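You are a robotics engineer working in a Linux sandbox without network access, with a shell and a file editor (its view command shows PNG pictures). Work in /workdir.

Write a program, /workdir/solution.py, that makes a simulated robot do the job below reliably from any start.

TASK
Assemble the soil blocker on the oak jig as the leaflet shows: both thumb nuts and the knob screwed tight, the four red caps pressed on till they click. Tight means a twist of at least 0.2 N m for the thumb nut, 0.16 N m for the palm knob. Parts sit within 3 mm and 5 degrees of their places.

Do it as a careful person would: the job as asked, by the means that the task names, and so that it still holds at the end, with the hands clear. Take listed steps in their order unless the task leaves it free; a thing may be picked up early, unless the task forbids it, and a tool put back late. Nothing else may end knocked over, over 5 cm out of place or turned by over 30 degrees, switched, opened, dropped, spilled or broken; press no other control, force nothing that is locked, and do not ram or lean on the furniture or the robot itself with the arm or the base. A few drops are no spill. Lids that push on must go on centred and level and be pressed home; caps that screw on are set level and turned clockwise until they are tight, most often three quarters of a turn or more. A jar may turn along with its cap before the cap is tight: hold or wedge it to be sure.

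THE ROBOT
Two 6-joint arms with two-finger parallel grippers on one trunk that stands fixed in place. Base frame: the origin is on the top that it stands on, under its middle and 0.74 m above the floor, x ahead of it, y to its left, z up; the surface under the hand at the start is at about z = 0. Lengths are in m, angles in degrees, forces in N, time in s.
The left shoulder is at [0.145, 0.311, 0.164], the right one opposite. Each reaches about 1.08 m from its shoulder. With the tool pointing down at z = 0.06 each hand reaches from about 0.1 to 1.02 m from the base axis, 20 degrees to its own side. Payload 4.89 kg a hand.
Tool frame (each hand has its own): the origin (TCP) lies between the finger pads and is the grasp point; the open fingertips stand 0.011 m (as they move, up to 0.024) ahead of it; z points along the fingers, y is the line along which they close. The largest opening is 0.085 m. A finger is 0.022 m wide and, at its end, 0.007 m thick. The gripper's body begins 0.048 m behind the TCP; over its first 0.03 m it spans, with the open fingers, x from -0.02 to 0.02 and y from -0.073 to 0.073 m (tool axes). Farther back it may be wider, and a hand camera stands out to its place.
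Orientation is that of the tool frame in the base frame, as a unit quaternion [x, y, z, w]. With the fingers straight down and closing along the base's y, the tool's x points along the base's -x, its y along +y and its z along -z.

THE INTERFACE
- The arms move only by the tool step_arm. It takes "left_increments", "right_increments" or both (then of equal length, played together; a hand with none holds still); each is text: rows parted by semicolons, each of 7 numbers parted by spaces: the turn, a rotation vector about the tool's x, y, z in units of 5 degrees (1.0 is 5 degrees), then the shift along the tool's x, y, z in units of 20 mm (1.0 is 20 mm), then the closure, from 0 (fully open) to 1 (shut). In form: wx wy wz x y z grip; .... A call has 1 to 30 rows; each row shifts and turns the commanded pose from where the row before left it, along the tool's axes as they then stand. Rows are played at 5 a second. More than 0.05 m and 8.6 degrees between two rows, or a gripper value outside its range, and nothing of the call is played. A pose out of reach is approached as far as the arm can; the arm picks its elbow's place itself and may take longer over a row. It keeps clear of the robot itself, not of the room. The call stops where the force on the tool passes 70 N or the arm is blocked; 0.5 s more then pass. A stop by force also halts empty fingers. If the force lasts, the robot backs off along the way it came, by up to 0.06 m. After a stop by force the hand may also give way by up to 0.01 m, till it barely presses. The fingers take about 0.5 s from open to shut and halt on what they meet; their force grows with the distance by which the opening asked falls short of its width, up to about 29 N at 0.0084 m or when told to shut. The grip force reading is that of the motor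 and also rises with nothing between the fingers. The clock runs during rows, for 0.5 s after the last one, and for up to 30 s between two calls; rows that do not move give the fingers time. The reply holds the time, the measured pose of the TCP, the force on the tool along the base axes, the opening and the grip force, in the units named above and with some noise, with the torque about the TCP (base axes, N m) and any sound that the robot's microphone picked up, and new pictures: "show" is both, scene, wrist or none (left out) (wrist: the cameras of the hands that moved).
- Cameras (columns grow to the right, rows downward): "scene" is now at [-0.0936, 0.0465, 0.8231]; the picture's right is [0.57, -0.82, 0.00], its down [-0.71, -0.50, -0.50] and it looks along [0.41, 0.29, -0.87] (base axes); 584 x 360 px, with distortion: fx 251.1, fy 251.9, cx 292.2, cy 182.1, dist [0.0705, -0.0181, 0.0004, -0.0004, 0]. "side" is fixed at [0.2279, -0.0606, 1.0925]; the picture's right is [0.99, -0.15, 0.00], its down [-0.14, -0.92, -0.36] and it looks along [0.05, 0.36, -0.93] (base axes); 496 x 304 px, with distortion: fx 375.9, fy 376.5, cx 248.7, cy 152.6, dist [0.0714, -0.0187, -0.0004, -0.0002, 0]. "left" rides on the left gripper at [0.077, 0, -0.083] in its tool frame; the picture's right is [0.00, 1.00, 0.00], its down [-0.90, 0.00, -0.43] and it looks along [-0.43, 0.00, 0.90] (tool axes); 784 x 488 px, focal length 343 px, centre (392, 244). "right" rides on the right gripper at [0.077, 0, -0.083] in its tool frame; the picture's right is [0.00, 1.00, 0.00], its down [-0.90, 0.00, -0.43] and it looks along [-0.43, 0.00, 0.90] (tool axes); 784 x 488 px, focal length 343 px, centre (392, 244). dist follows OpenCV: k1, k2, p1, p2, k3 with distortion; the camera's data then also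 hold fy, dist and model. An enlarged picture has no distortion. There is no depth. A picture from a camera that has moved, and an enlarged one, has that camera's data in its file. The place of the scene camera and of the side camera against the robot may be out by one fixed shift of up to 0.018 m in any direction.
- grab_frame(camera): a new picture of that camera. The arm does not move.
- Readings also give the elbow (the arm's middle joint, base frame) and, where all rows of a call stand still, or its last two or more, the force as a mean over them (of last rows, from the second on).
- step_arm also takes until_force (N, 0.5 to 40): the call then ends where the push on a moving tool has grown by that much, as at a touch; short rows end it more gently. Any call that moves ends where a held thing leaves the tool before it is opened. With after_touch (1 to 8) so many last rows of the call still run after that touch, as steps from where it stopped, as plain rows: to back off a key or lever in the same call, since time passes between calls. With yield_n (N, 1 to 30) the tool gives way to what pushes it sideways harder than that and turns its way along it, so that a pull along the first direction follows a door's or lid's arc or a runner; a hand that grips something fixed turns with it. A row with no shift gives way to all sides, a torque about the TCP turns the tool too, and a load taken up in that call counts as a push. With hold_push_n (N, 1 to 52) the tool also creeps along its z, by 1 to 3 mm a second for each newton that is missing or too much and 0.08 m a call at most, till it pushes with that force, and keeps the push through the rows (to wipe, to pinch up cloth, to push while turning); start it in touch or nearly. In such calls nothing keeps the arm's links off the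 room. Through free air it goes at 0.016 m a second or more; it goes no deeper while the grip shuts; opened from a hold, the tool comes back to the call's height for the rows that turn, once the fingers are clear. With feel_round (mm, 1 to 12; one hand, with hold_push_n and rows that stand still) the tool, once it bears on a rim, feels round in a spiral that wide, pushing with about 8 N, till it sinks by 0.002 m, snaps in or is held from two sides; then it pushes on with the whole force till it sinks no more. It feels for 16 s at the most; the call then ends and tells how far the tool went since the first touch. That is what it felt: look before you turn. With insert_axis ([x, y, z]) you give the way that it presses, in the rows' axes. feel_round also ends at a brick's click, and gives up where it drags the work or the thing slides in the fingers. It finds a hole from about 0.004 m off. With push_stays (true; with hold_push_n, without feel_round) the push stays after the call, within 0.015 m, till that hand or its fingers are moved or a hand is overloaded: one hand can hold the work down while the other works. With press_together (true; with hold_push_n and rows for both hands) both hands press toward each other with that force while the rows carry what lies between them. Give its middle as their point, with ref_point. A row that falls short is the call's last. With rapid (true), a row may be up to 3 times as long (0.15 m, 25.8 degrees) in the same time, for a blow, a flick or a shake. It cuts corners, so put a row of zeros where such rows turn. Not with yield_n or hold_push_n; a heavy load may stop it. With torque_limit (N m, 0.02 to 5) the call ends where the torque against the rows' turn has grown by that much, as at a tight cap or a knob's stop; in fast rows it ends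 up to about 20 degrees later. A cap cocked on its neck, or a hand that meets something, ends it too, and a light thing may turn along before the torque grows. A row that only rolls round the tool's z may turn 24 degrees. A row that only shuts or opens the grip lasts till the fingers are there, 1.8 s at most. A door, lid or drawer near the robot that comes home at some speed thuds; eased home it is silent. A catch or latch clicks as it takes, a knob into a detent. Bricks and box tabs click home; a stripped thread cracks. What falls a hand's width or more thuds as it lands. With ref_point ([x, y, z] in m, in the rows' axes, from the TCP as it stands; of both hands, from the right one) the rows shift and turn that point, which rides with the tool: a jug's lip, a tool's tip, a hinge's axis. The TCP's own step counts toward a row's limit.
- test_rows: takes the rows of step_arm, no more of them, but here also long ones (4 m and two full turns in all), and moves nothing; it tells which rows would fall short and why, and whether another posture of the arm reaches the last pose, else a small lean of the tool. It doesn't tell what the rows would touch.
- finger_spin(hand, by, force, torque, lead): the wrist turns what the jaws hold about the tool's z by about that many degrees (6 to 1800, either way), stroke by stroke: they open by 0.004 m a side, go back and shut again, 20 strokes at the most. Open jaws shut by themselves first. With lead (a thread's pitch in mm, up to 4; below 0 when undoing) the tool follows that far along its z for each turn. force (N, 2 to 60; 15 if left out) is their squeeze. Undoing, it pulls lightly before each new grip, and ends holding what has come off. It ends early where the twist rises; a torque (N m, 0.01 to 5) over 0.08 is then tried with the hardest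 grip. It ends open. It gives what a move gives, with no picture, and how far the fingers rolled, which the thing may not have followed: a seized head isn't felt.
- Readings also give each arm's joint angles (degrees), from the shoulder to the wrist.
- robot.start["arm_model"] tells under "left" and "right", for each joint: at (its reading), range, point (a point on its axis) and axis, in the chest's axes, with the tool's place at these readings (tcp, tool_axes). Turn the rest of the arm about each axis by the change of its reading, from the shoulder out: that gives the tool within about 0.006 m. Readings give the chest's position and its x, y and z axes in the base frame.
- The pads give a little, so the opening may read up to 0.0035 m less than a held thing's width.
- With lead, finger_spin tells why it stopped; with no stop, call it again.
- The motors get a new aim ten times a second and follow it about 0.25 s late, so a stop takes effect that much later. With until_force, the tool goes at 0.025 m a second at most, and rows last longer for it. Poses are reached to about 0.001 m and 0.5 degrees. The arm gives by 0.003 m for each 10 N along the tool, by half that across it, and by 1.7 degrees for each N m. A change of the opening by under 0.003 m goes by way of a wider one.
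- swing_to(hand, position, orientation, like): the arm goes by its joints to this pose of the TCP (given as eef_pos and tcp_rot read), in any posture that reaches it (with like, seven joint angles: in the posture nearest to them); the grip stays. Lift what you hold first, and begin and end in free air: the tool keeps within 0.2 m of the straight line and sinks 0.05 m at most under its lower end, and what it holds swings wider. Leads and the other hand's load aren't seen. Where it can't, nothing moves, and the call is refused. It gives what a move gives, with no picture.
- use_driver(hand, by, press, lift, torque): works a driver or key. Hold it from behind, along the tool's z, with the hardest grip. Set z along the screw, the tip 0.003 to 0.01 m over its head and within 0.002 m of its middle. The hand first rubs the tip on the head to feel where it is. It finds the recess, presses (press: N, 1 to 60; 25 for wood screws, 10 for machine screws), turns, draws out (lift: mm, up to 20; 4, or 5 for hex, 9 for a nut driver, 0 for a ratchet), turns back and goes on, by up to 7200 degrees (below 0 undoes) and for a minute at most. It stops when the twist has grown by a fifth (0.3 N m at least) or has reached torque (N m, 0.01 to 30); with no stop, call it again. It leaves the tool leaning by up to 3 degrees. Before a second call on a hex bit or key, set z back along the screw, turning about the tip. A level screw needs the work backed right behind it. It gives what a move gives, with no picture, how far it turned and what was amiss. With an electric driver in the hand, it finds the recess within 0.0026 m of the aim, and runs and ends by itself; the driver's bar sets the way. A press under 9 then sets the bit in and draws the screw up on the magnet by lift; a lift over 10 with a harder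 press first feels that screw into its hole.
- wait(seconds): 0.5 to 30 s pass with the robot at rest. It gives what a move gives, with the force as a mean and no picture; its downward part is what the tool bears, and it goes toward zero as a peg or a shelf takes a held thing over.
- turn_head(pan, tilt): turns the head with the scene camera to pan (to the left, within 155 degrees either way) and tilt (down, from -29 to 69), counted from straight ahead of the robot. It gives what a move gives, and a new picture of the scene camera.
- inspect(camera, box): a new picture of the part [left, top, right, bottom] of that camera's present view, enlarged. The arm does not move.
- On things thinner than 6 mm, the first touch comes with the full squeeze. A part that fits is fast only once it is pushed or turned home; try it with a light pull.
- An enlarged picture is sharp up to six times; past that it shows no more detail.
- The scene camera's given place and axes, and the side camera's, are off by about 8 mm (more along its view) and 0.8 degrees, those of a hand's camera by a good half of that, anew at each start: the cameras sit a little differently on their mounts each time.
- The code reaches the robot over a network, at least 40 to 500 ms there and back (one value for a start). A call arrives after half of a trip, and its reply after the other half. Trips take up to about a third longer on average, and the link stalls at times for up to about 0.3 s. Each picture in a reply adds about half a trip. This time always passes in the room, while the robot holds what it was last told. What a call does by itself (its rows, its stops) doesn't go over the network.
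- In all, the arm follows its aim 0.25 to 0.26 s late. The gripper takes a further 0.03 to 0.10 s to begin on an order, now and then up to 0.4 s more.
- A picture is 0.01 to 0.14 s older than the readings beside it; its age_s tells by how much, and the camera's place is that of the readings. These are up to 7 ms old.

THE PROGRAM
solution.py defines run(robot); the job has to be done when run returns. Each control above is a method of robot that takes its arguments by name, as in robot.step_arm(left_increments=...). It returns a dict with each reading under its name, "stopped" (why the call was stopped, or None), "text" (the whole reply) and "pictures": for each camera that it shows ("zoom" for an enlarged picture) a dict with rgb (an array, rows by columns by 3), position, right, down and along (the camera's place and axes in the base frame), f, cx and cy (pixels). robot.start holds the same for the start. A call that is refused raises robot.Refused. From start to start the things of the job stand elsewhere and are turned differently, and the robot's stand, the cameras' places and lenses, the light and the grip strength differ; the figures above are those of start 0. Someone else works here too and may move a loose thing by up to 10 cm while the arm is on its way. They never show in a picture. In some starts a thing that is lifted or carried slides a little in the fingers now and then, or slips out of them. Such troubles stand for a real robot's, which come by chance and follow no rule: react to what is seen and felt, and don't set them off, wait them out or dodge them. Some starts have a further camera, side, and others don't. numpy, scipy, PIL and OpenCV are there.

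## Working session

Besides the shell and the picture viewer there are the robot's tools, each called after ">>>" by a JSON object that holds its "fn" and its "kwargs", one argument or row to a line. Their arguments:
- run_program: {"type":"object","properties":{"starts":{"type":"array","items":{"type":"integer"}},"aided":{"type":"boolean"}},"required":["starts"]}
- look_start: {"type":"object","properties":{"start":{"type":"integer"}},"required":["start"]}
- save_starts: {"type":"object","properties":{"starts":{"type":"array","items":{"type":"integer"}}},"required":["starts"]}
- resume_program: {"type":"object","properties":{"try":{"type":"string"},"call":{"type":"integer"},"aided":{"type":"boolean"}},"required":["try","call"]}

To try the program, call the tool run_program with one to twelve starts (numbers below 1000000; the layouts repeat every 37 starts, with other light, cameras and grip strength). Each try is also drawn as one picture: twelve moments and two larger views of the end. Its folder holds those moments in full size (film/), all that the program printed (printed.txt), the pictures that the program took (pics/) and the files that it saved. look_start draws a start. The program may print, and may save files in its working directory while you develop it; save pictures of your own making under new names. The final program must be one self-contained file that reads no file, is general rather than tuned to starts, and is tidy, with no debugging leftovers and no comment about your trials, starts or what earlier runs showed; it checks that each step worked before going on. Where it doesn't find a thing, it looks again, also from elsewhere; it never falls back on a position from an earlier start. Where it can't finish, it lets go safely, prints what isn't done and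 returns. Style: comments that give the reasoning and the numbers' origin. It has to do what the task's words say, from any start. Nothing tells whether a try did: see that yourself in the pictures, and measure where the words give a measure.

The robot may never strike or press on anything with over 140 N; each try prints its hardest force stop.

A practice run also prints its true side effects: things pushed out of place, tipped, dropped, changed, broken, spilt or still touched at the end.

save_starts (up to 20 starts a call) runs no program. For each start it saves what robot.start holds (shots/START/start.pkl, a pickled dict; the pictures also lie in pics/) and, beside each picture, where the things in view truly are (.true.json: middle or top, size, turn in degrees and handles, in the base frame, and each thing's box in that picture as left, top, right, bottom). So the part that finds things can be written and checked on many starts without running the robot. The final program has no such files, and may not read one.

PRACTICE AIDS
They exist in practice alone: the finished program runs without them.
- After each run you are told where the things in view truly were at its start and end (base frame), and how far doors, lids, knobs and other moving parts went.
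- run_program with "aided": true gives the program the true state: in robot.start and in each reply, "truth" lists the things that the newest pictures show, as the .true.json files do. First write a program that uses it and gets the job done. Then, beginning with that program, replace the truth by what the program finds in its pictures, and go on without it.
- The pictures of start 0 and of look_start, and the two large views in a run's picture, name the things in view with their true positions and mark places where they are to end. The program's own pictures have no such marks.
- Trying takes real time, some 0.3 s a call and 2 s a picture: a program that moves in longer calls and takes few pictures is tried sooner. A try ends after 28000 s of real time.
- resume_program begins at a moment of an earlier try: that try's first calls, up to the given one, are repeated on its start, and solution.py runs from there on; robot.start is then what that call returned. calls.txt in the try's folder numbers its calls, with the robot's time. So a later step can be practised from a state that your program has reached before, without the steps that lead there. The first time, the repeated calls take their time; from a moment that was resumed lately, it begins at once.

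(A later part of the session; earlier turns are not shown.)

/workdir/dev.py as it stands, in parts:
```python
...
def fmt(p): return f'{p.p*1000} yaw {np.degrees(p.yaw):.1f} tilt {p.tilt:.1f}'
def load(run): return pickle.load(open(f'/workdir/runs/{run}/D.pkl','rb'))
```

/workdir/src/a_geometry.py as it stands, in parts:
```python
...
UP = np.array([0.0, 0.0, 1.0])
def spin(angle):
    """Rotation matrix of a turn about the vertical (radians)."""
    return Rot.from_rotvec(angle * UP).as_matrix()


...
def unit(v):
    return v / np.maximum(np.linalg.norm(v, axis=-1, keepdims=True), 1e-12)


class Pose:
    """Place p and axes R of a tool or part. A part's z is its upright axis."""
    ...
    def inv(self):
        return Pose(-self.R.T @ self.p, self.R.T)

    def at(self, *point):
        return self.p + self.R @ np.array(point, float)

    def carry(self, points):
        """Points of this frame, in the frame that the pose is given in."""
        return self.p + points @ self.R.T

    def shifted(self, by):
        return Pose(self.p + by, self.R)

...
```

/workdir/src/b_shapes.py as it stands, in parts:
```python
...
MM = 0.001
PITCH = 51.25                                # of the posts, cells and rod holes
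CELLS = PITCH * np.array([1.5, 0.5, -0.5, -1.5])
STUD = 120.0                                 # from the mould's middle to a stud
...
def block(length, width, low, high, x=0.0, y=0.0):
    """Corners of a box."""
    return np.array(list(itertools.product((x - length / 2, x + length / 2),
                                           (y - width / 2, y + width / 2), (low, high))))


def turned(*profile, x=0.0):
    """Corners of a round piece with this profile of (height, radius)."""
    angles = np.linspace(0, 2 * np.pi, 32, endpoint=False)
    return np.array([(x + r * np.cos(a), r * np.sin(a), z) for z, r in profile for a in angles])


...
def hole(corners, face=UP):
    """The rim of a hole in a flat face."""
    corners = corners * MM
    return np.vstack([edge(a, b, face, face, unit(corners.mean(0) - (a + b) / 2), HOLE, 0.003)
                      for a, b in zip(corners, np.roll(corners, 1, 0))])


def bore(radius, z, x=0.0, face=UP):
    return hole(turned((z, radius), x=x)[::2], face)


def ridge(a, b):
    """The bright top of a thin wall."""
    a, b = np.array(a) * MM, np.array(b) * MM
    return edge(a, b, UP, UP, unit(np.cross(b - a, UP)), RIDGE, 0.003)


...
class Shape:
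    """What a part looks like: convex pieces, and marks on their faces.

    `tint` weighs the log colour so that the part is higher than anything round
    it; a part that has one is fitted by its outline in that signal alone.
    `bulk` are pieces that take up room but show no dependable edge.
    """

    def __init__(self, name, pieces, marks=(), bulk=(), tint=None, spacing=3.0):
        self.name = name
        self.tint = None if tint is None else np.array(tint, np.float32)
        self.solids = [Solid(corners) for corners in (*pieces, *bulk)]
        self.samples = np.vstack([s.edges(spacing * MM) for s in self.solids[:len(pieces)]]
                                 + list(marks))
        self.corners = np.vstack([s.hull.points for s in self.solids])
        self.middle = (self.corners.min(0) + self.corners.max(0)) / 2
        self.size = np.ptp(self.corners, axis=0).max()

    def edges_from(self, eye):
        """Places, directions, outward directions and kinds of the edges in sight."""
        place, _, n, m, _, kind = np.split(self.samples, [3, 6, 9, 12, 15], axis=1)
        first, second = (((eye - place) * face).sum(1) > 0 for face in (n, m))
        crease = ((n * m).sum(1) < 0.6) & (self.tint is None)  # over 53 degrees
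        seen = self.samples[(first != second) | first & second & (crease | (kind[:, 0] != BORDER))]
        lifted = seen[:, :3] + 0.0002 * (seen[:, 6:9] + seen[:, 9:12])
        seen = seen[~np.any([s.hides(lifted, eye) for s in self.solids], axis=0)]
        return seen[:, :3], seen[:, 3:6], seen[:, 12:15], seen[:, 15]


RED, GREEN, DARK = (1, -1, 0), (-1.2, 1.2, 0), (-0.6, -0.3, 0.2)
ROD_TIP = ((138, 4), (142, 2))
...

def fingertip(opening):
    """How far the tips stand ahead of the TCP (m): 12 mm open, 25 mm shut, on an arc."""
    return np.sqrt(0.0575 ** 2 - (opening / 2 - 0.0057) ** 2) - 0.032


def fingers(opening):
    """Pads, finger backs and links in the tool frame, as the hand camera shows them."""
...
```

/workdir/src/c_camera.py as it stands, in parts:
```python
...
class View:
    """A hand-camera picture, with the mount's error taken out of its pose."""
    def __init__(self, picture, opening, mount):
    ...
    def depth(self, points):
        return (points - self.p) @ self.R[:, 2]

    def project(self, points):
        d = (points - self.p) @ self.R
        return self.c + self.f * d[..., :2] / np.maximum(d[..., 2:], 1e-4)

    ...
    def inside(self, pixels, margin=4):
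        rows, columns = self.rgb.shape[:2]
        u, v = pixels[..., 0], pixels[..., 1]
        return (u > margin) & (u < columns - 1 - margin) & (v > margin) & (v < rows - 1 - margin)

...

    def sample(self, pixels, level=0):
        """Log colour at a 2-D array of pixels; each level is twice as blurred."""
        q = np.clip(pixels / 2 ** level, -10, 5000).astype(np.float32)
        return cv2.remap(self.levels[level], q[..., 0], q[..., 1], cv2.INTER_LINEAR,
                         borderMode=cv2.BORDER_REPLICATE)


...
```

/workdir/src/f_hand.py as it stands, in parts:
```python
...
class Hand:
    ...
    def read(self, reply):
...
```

```bash
cd /workdir; python3 - <<'EOF'
s=open('src/b_shapes.py').read()
a=s.index('RED, GREEN, DARK');b=s.index('def fingertip')
s=s[:a]+'''RED, GREEN, YELLOW, DARK = (1, -1, 0), (-1.2, 1.2, 0), (-0.3, 0.9, -0.6), (-0.6, -0.3, 0.2)
ROD_TIP = ((138, 3.95), (141.3, 2))
JIG = Shape("jig", 68, 180, [block(272, 90, 0, 20)]
            + [np.r_[block(47.5, 47.5, 20, 63, x), block(40, 40, 63, 68, x)] for x in CELLS],
            [hole(block(15, 15, 68, 68, x)[[0, 2, 6, 4]]) for x in CELLS], spacing=8)
MOULD = Shape("mould", 75, 180, [block(30, 24, 82, 85, x) for x in (-119, 119)]
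              + [turned((85, 3), (103, 3), (105, 2), x=x) for x in (-STUD, STUD)],
              [ridge((-101, y, 75), (101, y, 75)) for y in (-26.05, 26.05)]
              + [ridge((x, -24, 75), (x, 24, 75)) for x in (-102.9, -PITCH, 0, PITCH, 102.9)],
              bulk=[block(208, 54, 0, 75)], spacing=4)
EJECTOR = Shape("ejector", 12, 90, [block(46.5, 46.5, 10, 12), turned((12, 3.95), *ROD_TIP)])
ROD = Shape("rod", 141, 0, [turned((132, 3.95), *ROD_TIP)], [bore(2, 141.3)], spacing=2)
GUIDE_BAR = Shape("guide bar", 10, 180, [block(268, 24, 0, 10)],
                  [bore(r, z, x, face) for z, face in ((10, UP), (0, -UP))
                   for x, r in [(x, 5) for x in CELLS] + [(-STUD, 3.8), (STUD, 3.8)]], spacing=5)
PRESS_BAR = Shape("press bar", 10, 180, [block(190, 24, 0, 10)], [bore(5, 10, x) for x in CELLS],
                  bulk=[turned((10, 4), (22, 4))], tint=GREEN)
NUT = Shape("thumb nut", 14, 0, [turned((0.4, 12.7), (13.6, 12.7))], tint=YELLOW)
SPRING = Shape("spring", 65, 0, [turned((0.5, 6.85), (65.5, 6.85))], tint=DARK)
CAP = Shape("cap", 12, 0, [turned((0, 7.9), (12.4, 7.9), (15, 5))], tint=RED, spacing=2)
KNOB = Shape("knob", 42, 0, [turned((0, 11.5), (29.6, 11.5)),
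                             turned((29.6, 20.75), (42.3, 20.75), (45, 14), (46, 5))], tint=DARK)


'''+s[b:]
s=s.replace('''    `tint` weighs the log''','''    Seen from above it shows best at the height `level`, and looks the same
    after a turn by `period` degrees (0 for any). `tint` weighs the log''')
s=s.replace('''    `bulk` are''','''    `bulk` are''')
s=s.replace('''    def __init__(self, name, pieces, marks=(), bulk=(), tint=None, spacing=3.0):
        self.name = name
''','''    def __init__(self, name, level, period, pieces, marks=(), bulk=(), tint=None, spacing=3.0):
        self.name, self.level, self.period = name, level * MM, period
''')
open('src/b_shapes.py','w').write(s)
EOF
cat > src/e_scan.py <<'EOF'
# --------------------------------------------------------------- searching
def directions(vectors, shape):
    """Edge directions as complex numbers. Without a tint it is not known which
    side is brighter, so the angle is doubled to make opposite ones agree."""
    z = vectors[..., 0] + 1j * vectors[..., 1]
    return z if shape.tint is not None else z * z / np.maximum(abs(z), 1e-9)


def edge_map(shape, views, area, height, cell):
    """Edges in a level plane over `area`, averaged over the views.

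    Edges that really are at this height fall together; others smear out.
    """
    x, y = np.meshgrid(*(np.arange(low, high, cell, dtype=np.float32) for low, high in area),
                       indexing="ij")
    points = np.dstack([x, y, np.full_like(x, height)])
    total, count = np.zeros(x.shape, np.complex64), np.zeros(x.shape, np.float32)
    for view in views:
        pixels = view.project(points)
        seen = view.inside(pixels) & ~view.on_fingers(pixels)
        if not seen.any():
            continue
        blur = np.log2(cell * view.f / np.median(view.depth(points[seen])))
        colour = cv2.GaussianBlur(view.sample(pixels, int(np.clip(blur, 0, 4))), (0, 0), 0.7)
        signal = colour if shape.tint is None else -(colour @ shape.tint)[..., None]
        edges = 2.5 * directions(np.stack(np.gradient(signal, axis=(0, 1)), -1), shape).mean(-1)
        total += seen * edges * abs(edges) / (abs(edges) ** 2 + 0.12 ** 2)  # levels off at 1
        count += seen
    return points, total / np.maximum(count, 2)


def scan(shape, lie, views, area, keep):
    """The `keep` likeliest poses in `area`, for a part that lies like the pose
    `lie` but for a shift along the bench and a turn about the vertical."""
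    upright = lie.tilt < 1
    middle = lie.at(*shape.middle)
    height = lie.p[2] + shape.level if upright else middle[2]
    cell = np.clip(shape.size / 130, 0.001, 0.002)
    border = shape.size / 2 + 0.01
    points, edges = edge_map(shape, views, [(a - border, b + border) for a, b in area], height, cell)
    places, _, outward, _ = shape.edges_from(lie.inv().carry(middle + UP))
    places, outward = lie.carry(places) - middle * [1, 1, 0], outward @ lie.R.T
    near = abs(places[:, 2] - height) < (0.004 if upright else 0.015)
    places, outward = places[near], unit(outward[near, :2])
    half = int(np.linalg.norm(places[:, :2], axis=1).max() / cell) + 2
    period = np.radians(shape.period if upright else 360)
    channels = [cv2.GaussianBlur(part.astype(np.float32), (0, 0), 0.8) for part in (edges.real, edges.imag)]
    best, best_yaw = np.full(edges.shape, -1.0), np.zeros(edges.shape)
    # Steps of the turn that move the part's far end by a cell and a half.
    for yaw in np.arange(0, max(period, 1e-6), 1.5 / half):
        turn = spin(yaw)[:2, :2]
        stencil = np.zeros((2 * half + 1, 2 * half + 1), np.complex64)
        cells = np.round(places[:, :2] @ turn.T / cell).astype(int) + half
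        np.add.at(stencil, tuple(cells.T), directions(outward @ turn.T, shape) / len(cells))
        score = sum(cv2.filter2D(channel, -1, part.copy(), borderType=cv2.BORDER_CONSTANT)
                    for channel, part in zip(channels, (stencil.real, stencil.imag)))
        best_yaw[score > best] = yaw
        best = np.maximum(best, score)
    inner = int(border / cell)
    best[:inner] = best[-inner:] = best[:, :inner] = best[:, -inner:] = -1
    peaks = np.argwhere((best == cv2.dilate(best, np.ones((13, 13)))) & (best > 0.08))
    peaks = sorted(map(tuple, peaks), key=lambda k: -best[k])[:keep]
    centred = lie.shifted(-middle * [1, 1, 0])
    return [(best[k], Pose(points[k] * [1, 1, 0], spin(best_yaw[k])) @ centred) for k in peaks]


EOF
python3 - <<'EOF'
s=open('/workdir/src/c_camera.py').read()
s=s.replace('''    def sample(self''','''    def on_fingers(self, pixels):
        """Which of a 2-D array of pixels show the fingers."""
        mask = np.zeros(self.rgb.shape[:2], np.uint8)
        for piece in self.fingers:
            outline = self.project(self.tool.carry(piece.hull.points)).astype(np.int32)
            cv2.fillConvexPoly(mask, cv2.convexHull(outline), 1)
        q = np.clip(pixels, -10, 5000).astype(np.float32)
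        return cv2.remap(mask, q[..., 0], q[..., 1], cv2.INTER_NEAREST) > 0

    def sample(self''')
open('/workdir/src/c_camera.py','w').write(s)
EOF
cat > t10.py <<'EOF'
from dev import *
BENCH=[(0.03,0.68),(-0.12,0.70)]
for s in map(int,sys.argv[1:]):
    D=load(f'009_start{s}'); m=pickle.load(open(f'runs/009_start{s}/mount.pkl','rb'))
    m=m[0] if isinstance(m,tuple) else m
    V=[View(p,0.085,m) for p in D]; print('start',s)
    for shape,z,n in [(JIG,0,1),(MOULD,0,1),(EJECTOR,0.006,4),(GUIDE_BAR,0.014,1),(PRESS_BAR,0.014,1),(NUT,0.008,2),(SPRING,0.008,4),(CAP,0.008,4),(KNOB,0,1)]:
        t=time.time(); c=scan(shape,Pose([0,0,z]),V,BENCH,n+3); t1=time.time()
        f=[fit(shape,p,V,(4,4,3,0,0,4)) for sc,p in c]
        print(f'{shape.name:10s}{t1-t:.1f} {time.time()-t1:.1f}s',' '.join(f'{sc:.2f}/{q:.2f}'+('|' if i==n-1 else '') for i,((sc,_),(p,q)) in enumerate(zip(c,f))),fmt(f[0][0]))
EOF
python3 t10.py 0 1
```

```text
start 0
jig       7.4 1.3s 0.52/0.70| 0.42/0.51 0.40/0.59 0.25/0.38 [262.52 469.54  -1.94] yaw 90.1 tilt 0.0
mould     5.9 1.5s 0.64/0.87| 0.53/0.48 0.50/0.47 0.39/0.36 [493.72 532.9   -0.17] yaw 91.2 tilt 0.0
ejector   6.8 1.5s 0.69/0.90 0.64/0.95 0.57/0.89 0.56/0.88| 0.35/0.36 0.34/0.29 0.33/0.37 [528.93 318.16   5.86] yaw 80.3 tilt 0.0
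guide bar 5.8 1.3s 0.76/0.90| 0.53/0.68 0.52/0.63 0.42/0.65 [354.2  462.97  14.4 ] yaw 94.7 tilt 0.0
press bar 12.4 0.9s 0.66/0.60| 0.53/0.52 0.51/0.51 0.46/0.44 [414.2  468.35  14.97] yaw 94.7 tilt 0.0
thumb nut 1.2 0.8s 0.34/0.47 0.32/0.40| 0.20/0.07 0.20/0.24 0.17/0.25 [157.84 224.09   7.72] yaw 0.1 tilt 0.0
spring    1.4 0.9s 0.71/0.12 0.68/0.17 0.68/0.18 0.55/0.15| 0.49/0.82 0.47/0.80 0.46/0.12 [265.26 494.89   5.75] yaw -0.0 tilt 0.0
cap       1.2 0.8s 0.74/0.97 0.73/0.97 0.73/1.00 0.72/1.00| 0.33/0.16 0.27/0.29 0.26/0.20 [204.67 151.63   8.65] yaw -3.1 tilt 0.0
knob      1.2 0.7s 0.39/0.82| 0.20/0.14 0.19/0.10 0.17/0.11 [147.47  52.94   0.62] yaw 0.3 tilt 0.0
start 1
jig       5.2 1.2s 0.53/0.71| 0.44/0.53 0.42/0.59 0.27/0.39 [263.43 469.63  -1.41] yaw 90.0 tilt 0.0
mould     5.9 1.7s 0.65/0.88| 0.53/0.48 0.50/0.47 0.37/0.39 [511.44 509.03   0.25] yaw 85.4 tilt 0.0
ejector   9.1 2.0s 0.74/0.94 0.71/0.94 0.62/0.89 0.61/0.89| 0.38/0.31 0.36/0.30 0.32/0.33 [469.26 302.66   6.24] yaw 5.5 tilt 0.0
guide bar 7.4 1.2s 0.76/0.91| 0.50/0.61 0.47/0.68 0.43/0.51 [371.46 504.19  14.81] yaw 92.4 tilt 0.0
press bar 14.9 1.3s 0.65/0.66| 0.53/0.54 0.51/0.55 0.47/0.48 [431.39 507.29  15.99] yaw 92.6 tilt 0.0
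thumb nut 1.2 0.8s 0.42/0.52 0.34/0.41| 0.23/0.09 0.21/0.28 0.17/0.26 [158.19 127.45   7.89] yaw -0.0 tilt 0.0
spring    1.4 1.4s 0.70/0.11 0.69/0.16 0.67/0.18 0.55/0.16| 0.49/0.79 0.49/0.80 0.47/0.12 [265.14 494.98   4.91] yaw -0.0 tilt 0.0
cap       1.3 1.2s 0.78/0.96 0.77/0.96 0.75/0.99 0.75/0.99| 0.34/0.17 0.27/0.20 0.26/0.25 [216.12 127.67   8.9 ] yaw -4.0 tilt 0.0
knob      1.4 0.6s 0.61/0.91| 0.21/0.12 0.20/0.12 0.19/0.14 [275.86 -18.25   0.65] yaw -6.4 tilt 0.0
```

```bash
cd /workdir; ls; wc -l src/*.py; cat src/0_head.py src/a_geometry.py src/b_shapes.py
```

```text
ba0.py
dev.py
e1.py
e10.py
e11.py
e12.py
e13.py
e2.py
e3.py
e4.py
e5.py
e6.py
e7.py
e7b.py
e8.py
e9.py
exp_common.py
fit1.py
lib0.py
lib1.py
mk.sh
montage.py
pics
runs
shots
showD.py
solution.py
src
start0
t1.py
t10.py
t2.py
t3.py
t4.py
t5.py
t6.py
t7.py
t8.py
t9.py
v
   10 src/0_head.py
   62 src/a_geometry.py
  146 src/b_shapes.py
  115 src/c_camera.py
   79 src/d_fit.py
   66 src/e_scan.py
  141 src/f_hand.py
  619 total
import itertools

import cv2
import numpy as np
from scipy.ndimage import gaussian_filter1d
from scipy.optimize import least_squares
from scipy.spatial import ConvexHull
from scipy.spatial.transform import Rotation as Rot


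# ---------------------------------------------------------------- geometry
UP = np.array([0.0, 0.0, 1.0])


def spin(angle):
    """Rotation matrix of a turn about the vertical (radians)."""
    return Rot.from_rotvec(angle * UP).as_matrix()


def down(yaw, lean=0.0):
    """Tool axes with the fingers down (degrees).

    At yaw 0 the fingers close along the base's y and the camera is on the
    robot's side. A positive lean moves the wrist away from the camera's side.
    """
    return spin(np.radians(yaw)) @ Rot.from_euler("y", 180 + lean, degrees=True).as_matrix()


def wrap(angle, period):
    """The angle of least size that equals this one, given a symmetry period."""
    return (angle + period / 2) % period - period / 2


def unit(v):
    return v / np.maximum(np.linalg.norm(v, axis=-1, keepdims=True), 1e-12)


class Pose:
    """Place p and axes R of a tool or part. A part's z is its upright axis."""

    def __init__(self, p, R=None):
        self.p = np.array(p, float)
        self.R = np.eye(3) if R is None else np.array(R, float)

    def __matmul__(self, other):
        return Pose(self.p + self.R @ other.p, self.R @ other.R)

    def inv(self):
        return Pose(-self.R.T @ self.p, self.R.T)

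    def at(self, *point):
        return self.p + self.R @ np.array(point, float)

    def carry(self, points):
        """Points of this frame, in the frame that the pose is given in."""
        return self.p + points @ self.R.T

    def shifted(self, by):
        return Pose(self.p + by, self.R)

    def at_height(self, z):
        return Pose([self.p[0], self.p[1], z], self.R)

    @property
    def yaw(self):
        return np.arctan2(self.R[1, 0], self.R[0, 0])

    @property
    def tilt(self):
        return np.degrees(np.arccos(np.clip(self.R[2, 2], -1, 1)))


# ------------------------------------------------------------------ shapes
# Sizes in this section are in mm. They were measured on the parts in enlarged
# pictures and by touch. A part's origin is the middle of its foot, x its length.
MM = 0.001
PITCH = 51.25                                # of the posts, cells and rod holes
CELLS = PITCH * np.array([1.5, 0.5, -0.5, -1.5])
STUD = 120.0                                 # from the mould's middle to a stud
FULL_OPEN = 0.085
BORDER, HOLE, RIDGE = range(3)               # kinds of edge


def block(length, width, low, high, x=0.0, y=0.0):
    """Corners of a box."""
    return np.array(list(itertools.product((x - length / 2, x + length / 2),
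                                           (y - width / 2, y + width / 2), (low, high))))


def turned(*profile, x=0.0):
    """Corners of a round piece with this profile of (height, radius)."""
    angles = np.linspace(0, 2 * np.pi, 32, endpoint=False)
    return np.array([(x + r * np.cos(a), r * np.sin(a), z) for z, r in profile for a in angles])


def edge(a, b, face, other_face, outward, kind, spacing):
    """Samples along an edge: place, direction, its two faces, outward, kind."""
    count = max(1, round(np.linalg.norm(b - a) / spacing))
    places = a + (np.arange(count)[:, None] + 0.5) / count * (b - a)
    return np.c_[places, np.tile([*unit(b - a), *face, *other_face, *outward, kind], (count, 1))]


def hole(corners, face=UP):
    """The rim of a hole in a flat face."""
    corners = corners * MM
    return np.vstack([edge(a, b, face, face, unit(corners.mean(0) - (a + b) / 2), HOLE, 0.003)
                      for a, b in zip(corners, np.roll(corners, 1, 0))])


def bore(radius, z, x=0.0, face=UP):
    return hole(turned((z, radius), x=x)[::2], face)


def ridge(a, b):
    """The bright top of a thin wall."""
    a, b = np.array(a) * MM, np.array(b) * MM
    return edge(a, b, UP, UP, unit(np.cross(b - a, UP)), RIDGE, 0.003)


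class Solid:
    """A convex piece."""

    def __init__(self, corners):
        self.hull = ConvexHull(corners * MM)
        self.planes = np.unique(self.hull.equations.round(6), axis=0)

    def edges(self, spacing):
        hull, found = self.hull, []
        for i, (facet, neighbours) in enumerate(zip(hull.simplices, hull.neighbors)):
            for k, j in enumerate(neighbours):
                n, m = hull.equations[[i, j], :3]
                if i < j and n @ m < 0.9999:
                    found.append(edge(*hull.points[np.delete(facet, k)], n, m, unit(n + m),
                                      BORDER, spacing))
        return np.vstack(found)

    def gap(self, points):
        """About how far the points are outside; below zero inside."""
        return (points @ self.planes[:, :3].T + self.planes[:, 3]).max(-1)

    def hides(self, points, eye):
        """Whether the piece lies between the eye and each point."""
        here = points @ self.planes[:, :3].T + self.planes[:, 3]
        rise = self.planes[:, :3] @ eye + self.planes[:, 3] - here
        crossing = -here / np.where(abs(rise) < 1e-12, 1e-12, rise)
        enters = np.where(rise < 0, crossing, 0).max(-1).clip(0)
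        leaves = np.where(rise >= 0, crossing, 1).min(-1)
        return enters < leaves


class Shape:
    """What a part looks like: convex pieces, and marks on their faces.

    Seen from above it shows best at the height `level`, and looks the same
    after a turn by `period` degrees (0 for any). `tint` weighs the log colour so that the part is higher than anything round
    it; a part that has one is fitted by its outline in that signal alone.
    `bulk` are pieces that take up room but show no dependable edge.
    """

    def __init__(self, name, level, period, pieces, marks=(), bulk=(), tint=None, spacing=3.0):
        self.name, self.level, self.period = name, level * MM, period
        self.tint = None if tint is None else np.array(tint, np.float32)
        self.solids = [Solid(corners) for corners in (*pieces, *bulk)]
        self.samples = np.vstack([s.edges(spacing * MM) for s in self.solids[:len(pieces)]]
                                 + list(marks))
        self.corners = np.vstack([s.hull.points for s in self.solids])
        self.middle = (self.corners.min(0) + self.corners.max(0)) / 2
        self.size = np.ptp(self.corners, axis=0).max()

    def edges_from(self, eye):
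        """Places, directions, outward directions and kinds of the edges in sight."""
        place, _, n, m, _, kind = np.split(self.samples, [3, 6, 9, 12, 15], axis=1)
        first, second = (((eye - place) * face).sum(1) > 0 for face in (n, m))
        crease = ((n * m).sum(1) < 0.6) & (self.tint is None)  # over 53 degrees
        seen = self.samples[(first != second) | first & second & (crease | (kind[:, 0] != BORDER))]
        lifted = seen[:, :3] + 0.0002 * (seen[:, 6:9] + seen[:, 9:12])
        seen = seen[~np.any([s.hides(lifted, eye) for s in self.solids], axis=0)]
        return seen[:, :3], seen[:, 3:6], seen[:, 12:15], seen[:, 15]


RED, GREEN, YELLOW, DARK = (1, -1, 0), (-1.2, 1.2, 0), (-0.3, 0.9, -0.6), (-0.6, -0.3, 0.2)
ROD_TIP = ((138, 3.95), (141.3, 2))
JIG = Shape("jig", 68, 180, [block(272, 90, 0, 20)]
            + [np.r_[block(47.5, 47.5, 20, 63, x), block(40, 40, 63, 68, x)] for x in CELLS],
            [hole(block(15, 15, 68, 68, x)[[0, 2, 6, 4]]) for x in CELLS], spacing=8)
MOULD = Shape("mould", 75, 180, [block(30, 24, 82, 85, x) for x in (-119, 119)]
              + [turned((85, 3), (103, 3), (105, 2), x=x) for x in (-STUD, STUD)],
              [ridge((-101, y, 75), (101, y, 75)) for y in (-26.05, 26.05)]
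              + [ridge((x, -24, 75), (x, 24, 75)) for x in (-102.9, -PITCH, 0, PITCH, 102.9)],
              bulk=[block(208, 54, 0, 75)], spacing=4)
EJECTOR = Shape("ejector", 12, 90, [block(46.5, 46.5, 10, 12), turned((12, 3.95), *ROD_TIP)])
ROD = Shape("rod", 141, 0, [turned((132, 3.95), *ROD_TIP)], [bore(2, 141.3)], spacing=2)
GUIDE_BAR = Shape("guide bar", 10, 180, [block(268, 24, 0, 10)],
                  [bore(r, z, x, face) for z, face in ((10, UP), (0, -UP))
                   for x, r in [(x, 5) for x in CELLS] + [(-STUD, 3.8), (STUD, 3.8)]], spacing=5)
PRESS_BAR = Shape("press bar", 10, 180, [block(190, 24, 0, 10)], [bore(5, 10, x) for x in CELLS],
                  bulk=[turned((10, 4), (22, 4))], tint=GREEN)
NUT = Shape("thumb nut", 14, 0, [turned((0.4, 12.7), (13.6, 12.7))], tint=YELLOW)
SPRING = Shape("spring", 65, 0, [turned((0.5, 6.85), (65.5, 6.85))], tint=DARK)
CAP = Shape("cap", 12, 0, [turned((0, 7.9), (12.4, 7.9), (15, 5))], tint=RED, spacing=2)
KNOB = Shape("knob", 42, 0, [turned((0, 11.5), (29.6, 11.5)),
                             turned((29.6, 20.75), (42.3, 20.75), (45, 14), (46, 5))], tint=DARK)


def fingertip(opening):
    """How far the tips stand ahead of the TCP (m): 12 mm open, 25 mm shut, on an arc."""
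    return np.sqrt(0.0575 ** 2 - (opening / 2 - 0.0057) ** 2) - 0.032


def fingers(opening):
    """Pads, finger backs and links in the tool frame, as the hand camera shows them."""
    tip, pad = fingertip(opening) / MM, opening / 2 / MM
    side = [block(22, 8, tip - 39, tip, y=pad + 4.3),
            np.r_[block(16, 6, tip - 8, tip - 8, y=pad + 11), block(28, 10, tip - 50, tip - 38, y=pad + 12)],
            np.r_[block(40, 30, tip - 56, tip - 40, y=pad + 16), block(40, 64, -80, -62, y=38)]]
    return [Solid(corners * [1, sign, 1]) for corners in side for sign in (1, -1)]
```

```bash
cd /workdir; cat src/c_camera.py src/d_fit.py src/e_scan.py
```

```text
# ------------------------------------------------------------------ camera
# The hand camera in the tool frame, from the robot's data sheet.
CAMERA = Pose([0.0769, 0.0, -0.0827],
              np.array([[0, 1, 0], [-0.9025, 0, -0.4307], [-0.4307, 0, 0.9025]]).T)


class View:
    """A hand-camera picture, with the mount's error taken out of its pose."""

    def __init__(self, picture, opening, mount):
        u, _, vt = np.linalg.svd(np.array([picture[k] for k in ("right", "down", "along")]).T)
        self.given = Pose(picture["position"], u @ vt)
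        self.tool = self.given @ CAMERA.inv()
        self.fingers = fingers(opening)
        self.set_mount(mount)
        self.f = picture["f"]
        self.c = np.array([picture["cx"], picture["cy"]]) - 0.5  # to array indices
        self.rgb = np.ascontiguousarray(picture["rgb"])
        # Log brightness makes an edge's strength independent of the lighting;
        # the offset keeps the grain in dark places from counting as edges.
        self.levels = [np.log(self.rgb.astype(np.float32) + 12)]
        for _ in range(4):
            self.levels.append(cv2.pyrDown(self.levels[-1]))

    def set_mount(self, mount):
        pose = self.given @ Pose(mount[3:], Rot.from_rotvec(mount[:3]).as_matrix())
        self.p, self.R = pose.p, pose.R

    def depth(self, points):
        return (points - self.p) @ self.R[:, 2]

    def project(self, points):
        d = (points - self.p) @ self.R
        return self.c + self.f * d[..., :2] / np.maximum(d[..., 2:], 1e-4)

    def ray(self, pixels):
        n = (pixels - self.c) / self.f
        return unit(np.concatenate([n, np.ones_like(n[..., :1])], -1) @ self.R.T)

    def inside(self, pixels, margin=4):
        rows, columns = self.rgb.shape[:2]
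        u, v = pixels[..., 0], pixels[..., 1]
        return (u > margin) & (u < columns - 1 - margin) & (v > margin) & (v < rows - 1 - margin)

    def shows(self, points):
        """Which points are in the picture and not behind a finger."""
        local = self.tool.inv()
        seen = self.inside(self.project(points))
        for piece in self.fingers:
            seen &= ~piece.hides(local.carry(points), local.carry(self.p))
        return seen

    def on_fingers(self, pixels):
        """Which of a 2-D array of pixels show the fingers."""
        mask = np.zeros(self.rgb.shape[:2], np.uint8)
        for piece in self.fingers:
            outline = self.project(self.tool.carry(piece.hull.points)).astype(np.int32)
            cv2.fillConvexPoly(mask, cv2.convexHull(outline), 1)
        q = np.clip(pixels, -10, 5000).astype(np.float32)
        return cv2.remap(mask, q[..., 0], q[..., 1], cv2.INTER_NEAREST) > 0

    def sample(self, pixels, level=0):
        """Log colour at a 2-D array of pixels; each level is twice as blurred."""
        q = np.clip(pixels / 2 ** level, -10, 5000).astype(np.float32)
        return cv2.remap(self.levels[level], q[..., 0], q[..., 1], cv2.INTER_LINEAR,
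                         borderMode=cv2.BORDER_REPLICATE)


def calibrate_mount(views):
    """Find how the camera sits on the hand: (turn, shift) in its own axes.

    Rays to one speck of wood grain from two poses meet only if the mount is
    right, so their miss is minimised over all matched specks. Returns the
    mount and the number of matches that agree with it.
    """
    sift = cv2.SIFT_create(nfeatures=2500, contrastThreshold=0.01, enable_precise_upscale=True)
    specks = []
    for view in views:
        grey = cv2.cvtColor(view.rgb, cv2.COLOR_RGB2GRAY)
        mask = np.full(grey.shape, 255, np.uint8)
        mask[295:, :300] = mask[295:, 485:] = 0  # the open fingers
        keys, marks = sift.detectAndCompute(grey, mask)
        pixels = np.array([k.pt for k in keys])
        specks.append((unit(np.c_[(pixels - view.c) / view.f, np.ones(len(keys))]), marks))
    pairs = []
    for i, j in itertools.combinations(range(len(views)), 2):
        for a, b in cv2.BFMatcher().knnMatch(specks[i][1], specks[j][1], k=2):
            if a.distance < 0.75 * b.distance:
                pairs.append([i, j, *specks[i][0][a.queryIdx], *specks[j][0][a.trainIdx]])
    pairs = np.array(pairs)
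    axes = np.array([v.given.R for v in views])
    places = np.array([v.given.p for v in views])

    def rays(mount, which, local):
        k = which.astype(int)
        turned = local @ Rot.from_rotvec(mount[:3]).as_matrix().T
        return places[k] + axes[k] @ mount[3:], np.einsum("nij,nj->ni", axes[k], turned)

    def meet(mount):
        p, a = rays(mount, pairs[:, 0], pairs[:, 2:5])
        q, b = rays(mount, pairs[:, 1], pairs[:, 5:8])
        n = np.cross(a, b)
        sine = np.maximum(np.linalg.norm(n, axis=1), 1e-6)
        s, t = ((np.cross(q - p, d) * n).sum(1) / sine ** 2 for d in (b, a))
        miss = ((q - p) * n).sum(1) / sine / np.hypot(s, t) * views[0].f
        return miss, p[:, 2] + s * a[:, 2], sine

    # An uncorrected mount misses by under 15 px; the work lies near the bench.
    mount = np.zeros(6)
    miss, height, sine = meet(mount)
    pairs = pairs[(abs(miss) < 15) & (sine > 0.1) & (abs(height - 0.04) < 0.12)]
    for scale in (4.0, 1.5, 0.4):
        mount = least_squares(lambda m: meet(m)[0], mount, loss="cauchy", f_scale=scale,
                              x_scale=1e-3).x
    return mount, int((abs(meet(mount)[0]) < 0.7).sum())
# ----------------------------------------------------------------- fitting
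def match_edges(shape, pose, view, reach):
    """Look across each of the shape's edges, up to `reach` (m), for it in the picture.

    Returns the edge points, the normals of the planes of sight through what
    was found, how clear each find is (0 for none) and the size of a pixel there.
    """
    points, along, outward, kind = shape.edges_from(pose.inv().carry(view.p))
    points, along, outward = pose.carry(points), along @ pose.R.T, outward @ pose.R.T
    seen = view.shows(points)
    points, along, outward, kind = points[seen], along[seen], outward[seen], kind[seen]
    if not len(points):
        return points, points, np.zeros(0), np.zeros(0)
    pixel = view.depth(points) / view.f
    spots = view.project(points)
    tangent = unit(view.project(points + 1e-4 * along) - spots)
    normal = tangent[:, ::-1] * [-1, 1]
    normal *= np.sign(((view.project(points + 1e-4 * outward) - spots) * normal).sum(1))[:, None]
    # A wide search uses a blurred picture, where fine texture is gone.
    span = max(reach / np.median(pixel), 2.0)
    level = int(np.clip(np.log2(span / 3), 0, 4))
    step = 2 ** level / 2
    offsets = step * np.arange(-int(span / step) - 6, int(span / step) + 7)
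    line = spots[:, None] + offsets[:, None] * normal[:, None]
    profile = sum(view.sample(line + k * step * tangent[:, None], level) for k in (-3, 0, 3)) / 3
    # Scaled so that a sharp step reads as its height in log colour.
    slope = gaussian_filter1d(profile, 2, axis=1, order=1) * 6
    contrast = np.sqrt((slope ** 2).mean(2)) if shape.tint is None else -slope @ shape.tint
    width = max(2.0, 0.0006 / np.median(pixel) / step)  # a wall's top is 1.3 mm wide
    contrast[kind == RIDGE] = -3 * width ** 2 * gaussian_filter1d(
        profile[kind == RIDGE].mean(2), width, axis=1, order=2)
    peak = np.zeros(contrast.shape, bool)
    peak[:, 1:-1] = (contrast[:, 1:-1] >= contrast[:, :-2]) & (contrast[:, 1:-1] > contrast[:, 2:])
    appeal = np.sqrt(contrast.clip(0)) * peak * (abs(offsets) <= span) * np.exp(-(offsets / span) ** 2)
    rows, best = np.arange(len(points)), appeal.argmax(1).clip(1, len(offsets) - 2)
    a, b, c = (contrast[rows, best + k] for k in (-1, 0, 1))
    shift = offsets[best] + step * ((a - c) / np.minimum(2 * (a - 2 * b + c), -1e-9)).clip(-1, 1)
    found = spots + shift[:, None] * normal
    planes = unit(np.cross(view.ray(found), view.ray(found + tangent)))
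    # Wood grain reaches a contrast of about 0.05, a part's edge 0.2 and more.
    clear = np.clip((b - 0.04) / 0.12, 0, 1) * (appeal[rows, best] > 0)
    return points, planes, clear, pixel


def fit(shape, pose, views, slack, reach=0.004, frame=None):
    """Move the shape until its edges lie on those in the pictures.

    `slack` is how far off the pose may be along and about the axes of `frame`
    (mm, degrees; by default upright at the shape's middle). Returns the pose
    and its quality: the share of the edges in sight that the pictures confirm.
    """
    frame = frame or Pose(pose.at(*shape.middle))
    freedom = np.kron(np.eye(2), frame.R) * np.r_[np.array(slack[:3]) * MM, np.radians(slack[3:])]
    start, amount = pose, np.zeros(6)
    reaches = [reach] * 2 + [r for r in (0.004, 0.002, 0.001, 0.001, 0.0006) if r <= reach]
    for reach in reaches:
        matches = [match_edges(shape, pose, view, reach) for view in views]
        eyes = np.vstack([np.tile(view.p, (len(m[0]), 1)) for view, m in zip(views, matches)])
        points, planes, clear, pixel = (np.concatenate(column) for column in zip(*matches))
        if len(points) < 12:
            return start, 0.0
        points = pose.inv().carry(points)
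        noise = np.maximum(0.4 * pixel, max(0.0002, reach / 4))
        for _ in range(4):
            placed = pose.carry(points)
            miss = ((placed - eyes) * planes).sum(1)
            pivot = frame.p + freedom[:3] @ amount
            slope = np.c_[planes, np.cross(placed - pivot, planes)] @ freedom
            # Neighbouring samples err alike, so all together count as 30.
            weight = clear / (noise ** 2 + miss ** 2) * 30 / len(points)
            amount -= np.linalg.solve(slope.T * weight @ slope + np.eye(6),
                                      slope.T @ (weight * miss) + amount)
            shift, turn = np.split(freedom @ amount, 2)
            turn = Rot.from_rotvec(turn).as_matrix()
            pose = Pose(frame.p + shift + turn @ (start.p - frame.p), turn @ start.R)
    miss = ((pose.carry(points) - eyes) * planes).sum(1)
    return pose, float(np.mean(clear * (abs(miss) < np.maximum(pixel, 0.0004))))


# --------------------------------------------------------------- searching
def directions(vectors, shape):
    """Edge directions as complex numbers. Without a tint it is not known which
    side is brighter, so the angle is doubled to make opposite ones agree."""
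    z = vectors[..., 0] + 1j * vectors[..., 1]
    return z if shape.tint is not None else z * z / np.maximum(abs(z), 1e-9)


def edge_map(shape, views, area, height, cell):
    """Edges in a level plane over `area`, averaged over the views.

    Edges that really are at this height fall together; others smear out.
    """
    x, y = np.meshgrid(*(np.arange(low, high, cell, dtype=np.float32) for low, high in area),
                       indexing="ij")
    points = np.dstack([x, y, np.full_like(x, height)])
    total, count = np.zeros(x.shape, np.complex64), np.zeros(x.shape, np.float32)
    for view in views:
        pixels = view.project(points)
        seen = view.inside(pixels) & ~view.on_fingers(pixels)
        if not seen.any():
            continue
        blur = np.log2(cell * view.f / np.median(view.depth(points[seen])))
        colour = cv2.GaussianBlur(view.sample(pixels, int(np.clip(blur, 0, 4))), (0, 0), 0.7)
        signal = colour if shape.tint is None else -(colour @ shape.tint)[..., None]
        edges = 2.5 * directions(np.stack(np.gradient(signal, axis=(0, 1)), -1), shape).mean(-1)
        total += seen * edges * abs(edges) / (abs(edges) ** 2 + 0.12 ** 2)  # levels off at 1
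        count += seen
    return points, total / np.maximum(count, 2)


def scan(shape, lie, views, area, keep):
    """The `keep` likeliest poses in `area`, for a part that lies like the pose
    `lie` but for a shift along the bench and a turn about the vertical."""
    upright = lie.tilt < 1
    middle = lie.at(*shape.middle)
    height = lie.p[2] + shape.level if upright else middle[2]
    cell = np.clip(shape.size / 130, 0.001, 0.002)
    border = shape.size / 2 + 0.01
    points, edges = edge_map(shape, views, [(a - border, b + border) for a, b in area], height, cell)
    places, _, outward, _ = shape.edges_from(lie.inv().carry(middle + UP))
    places, outward = lie.carry(places) - middle * [1, 1, 0], outward @ lie.R.T
    near = abs(places[:, 2] - height) < (0.004 if upright else 0.015)
    places, outward = places[near], unit(outward[near, :2])
    half = int(np.linalg.norm(places[:, :2], axis=1).max() / cell) + 2
    period = np.radians(shape.period if upright else 360)
    channels = [cv2.GaussianBlur(part.astype(np.float32), (0, 0), 0.8) for part in (edges.real, edges.imag)]
    best, best_yaw = np.full(edges.shape, -1.0), np.zeros(edges.shape)
    # Steps of the turn that move the part's far end by a cell and a half.
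    for yaw in np.arange(0, max(period, 1e-6), 1.5 / half):
        turn = spin(yaw)[:2, :2]
        stencil = np.zeros((2 * half + 1, 2 * half + 1), np.complex64)
        cells = np.round(places[:, :2] @ turn.T / cell).astype(int) + half
        np.add.at(stencil, tuple(cells.T), directions(outward @ turn.T, shape) / len(cells))
        score = sum(cv2.filter2D(channel, -1, part.copy(), borderType=cv2.BORDER_CONSTANT)
                    for channel, part in zip(channels, (stencil.real, stencil.imag)))
        best_yaw[score > best] = yaw
        best = np.maximum(best, score)
    inner = int(border / cell)
    best[:inner] = best[-inner:] = best[:, :inner] = best[:, -inner:] = -1
    peaks = np.argwhere((best == cv2.dilate(best, np.ones((13, 13)))) & (best > 0.08))
    peaks = sorted(map(tuple, peaks), key=lambda k: -best[k])[:keep]
    centred = lie.shifted(-middle * [1, 1, 0])
    return [(best[k], Pose(points[k] * [1, 1, 0], spin(best_yaw[k])) @ centred) for k in peaks]
```

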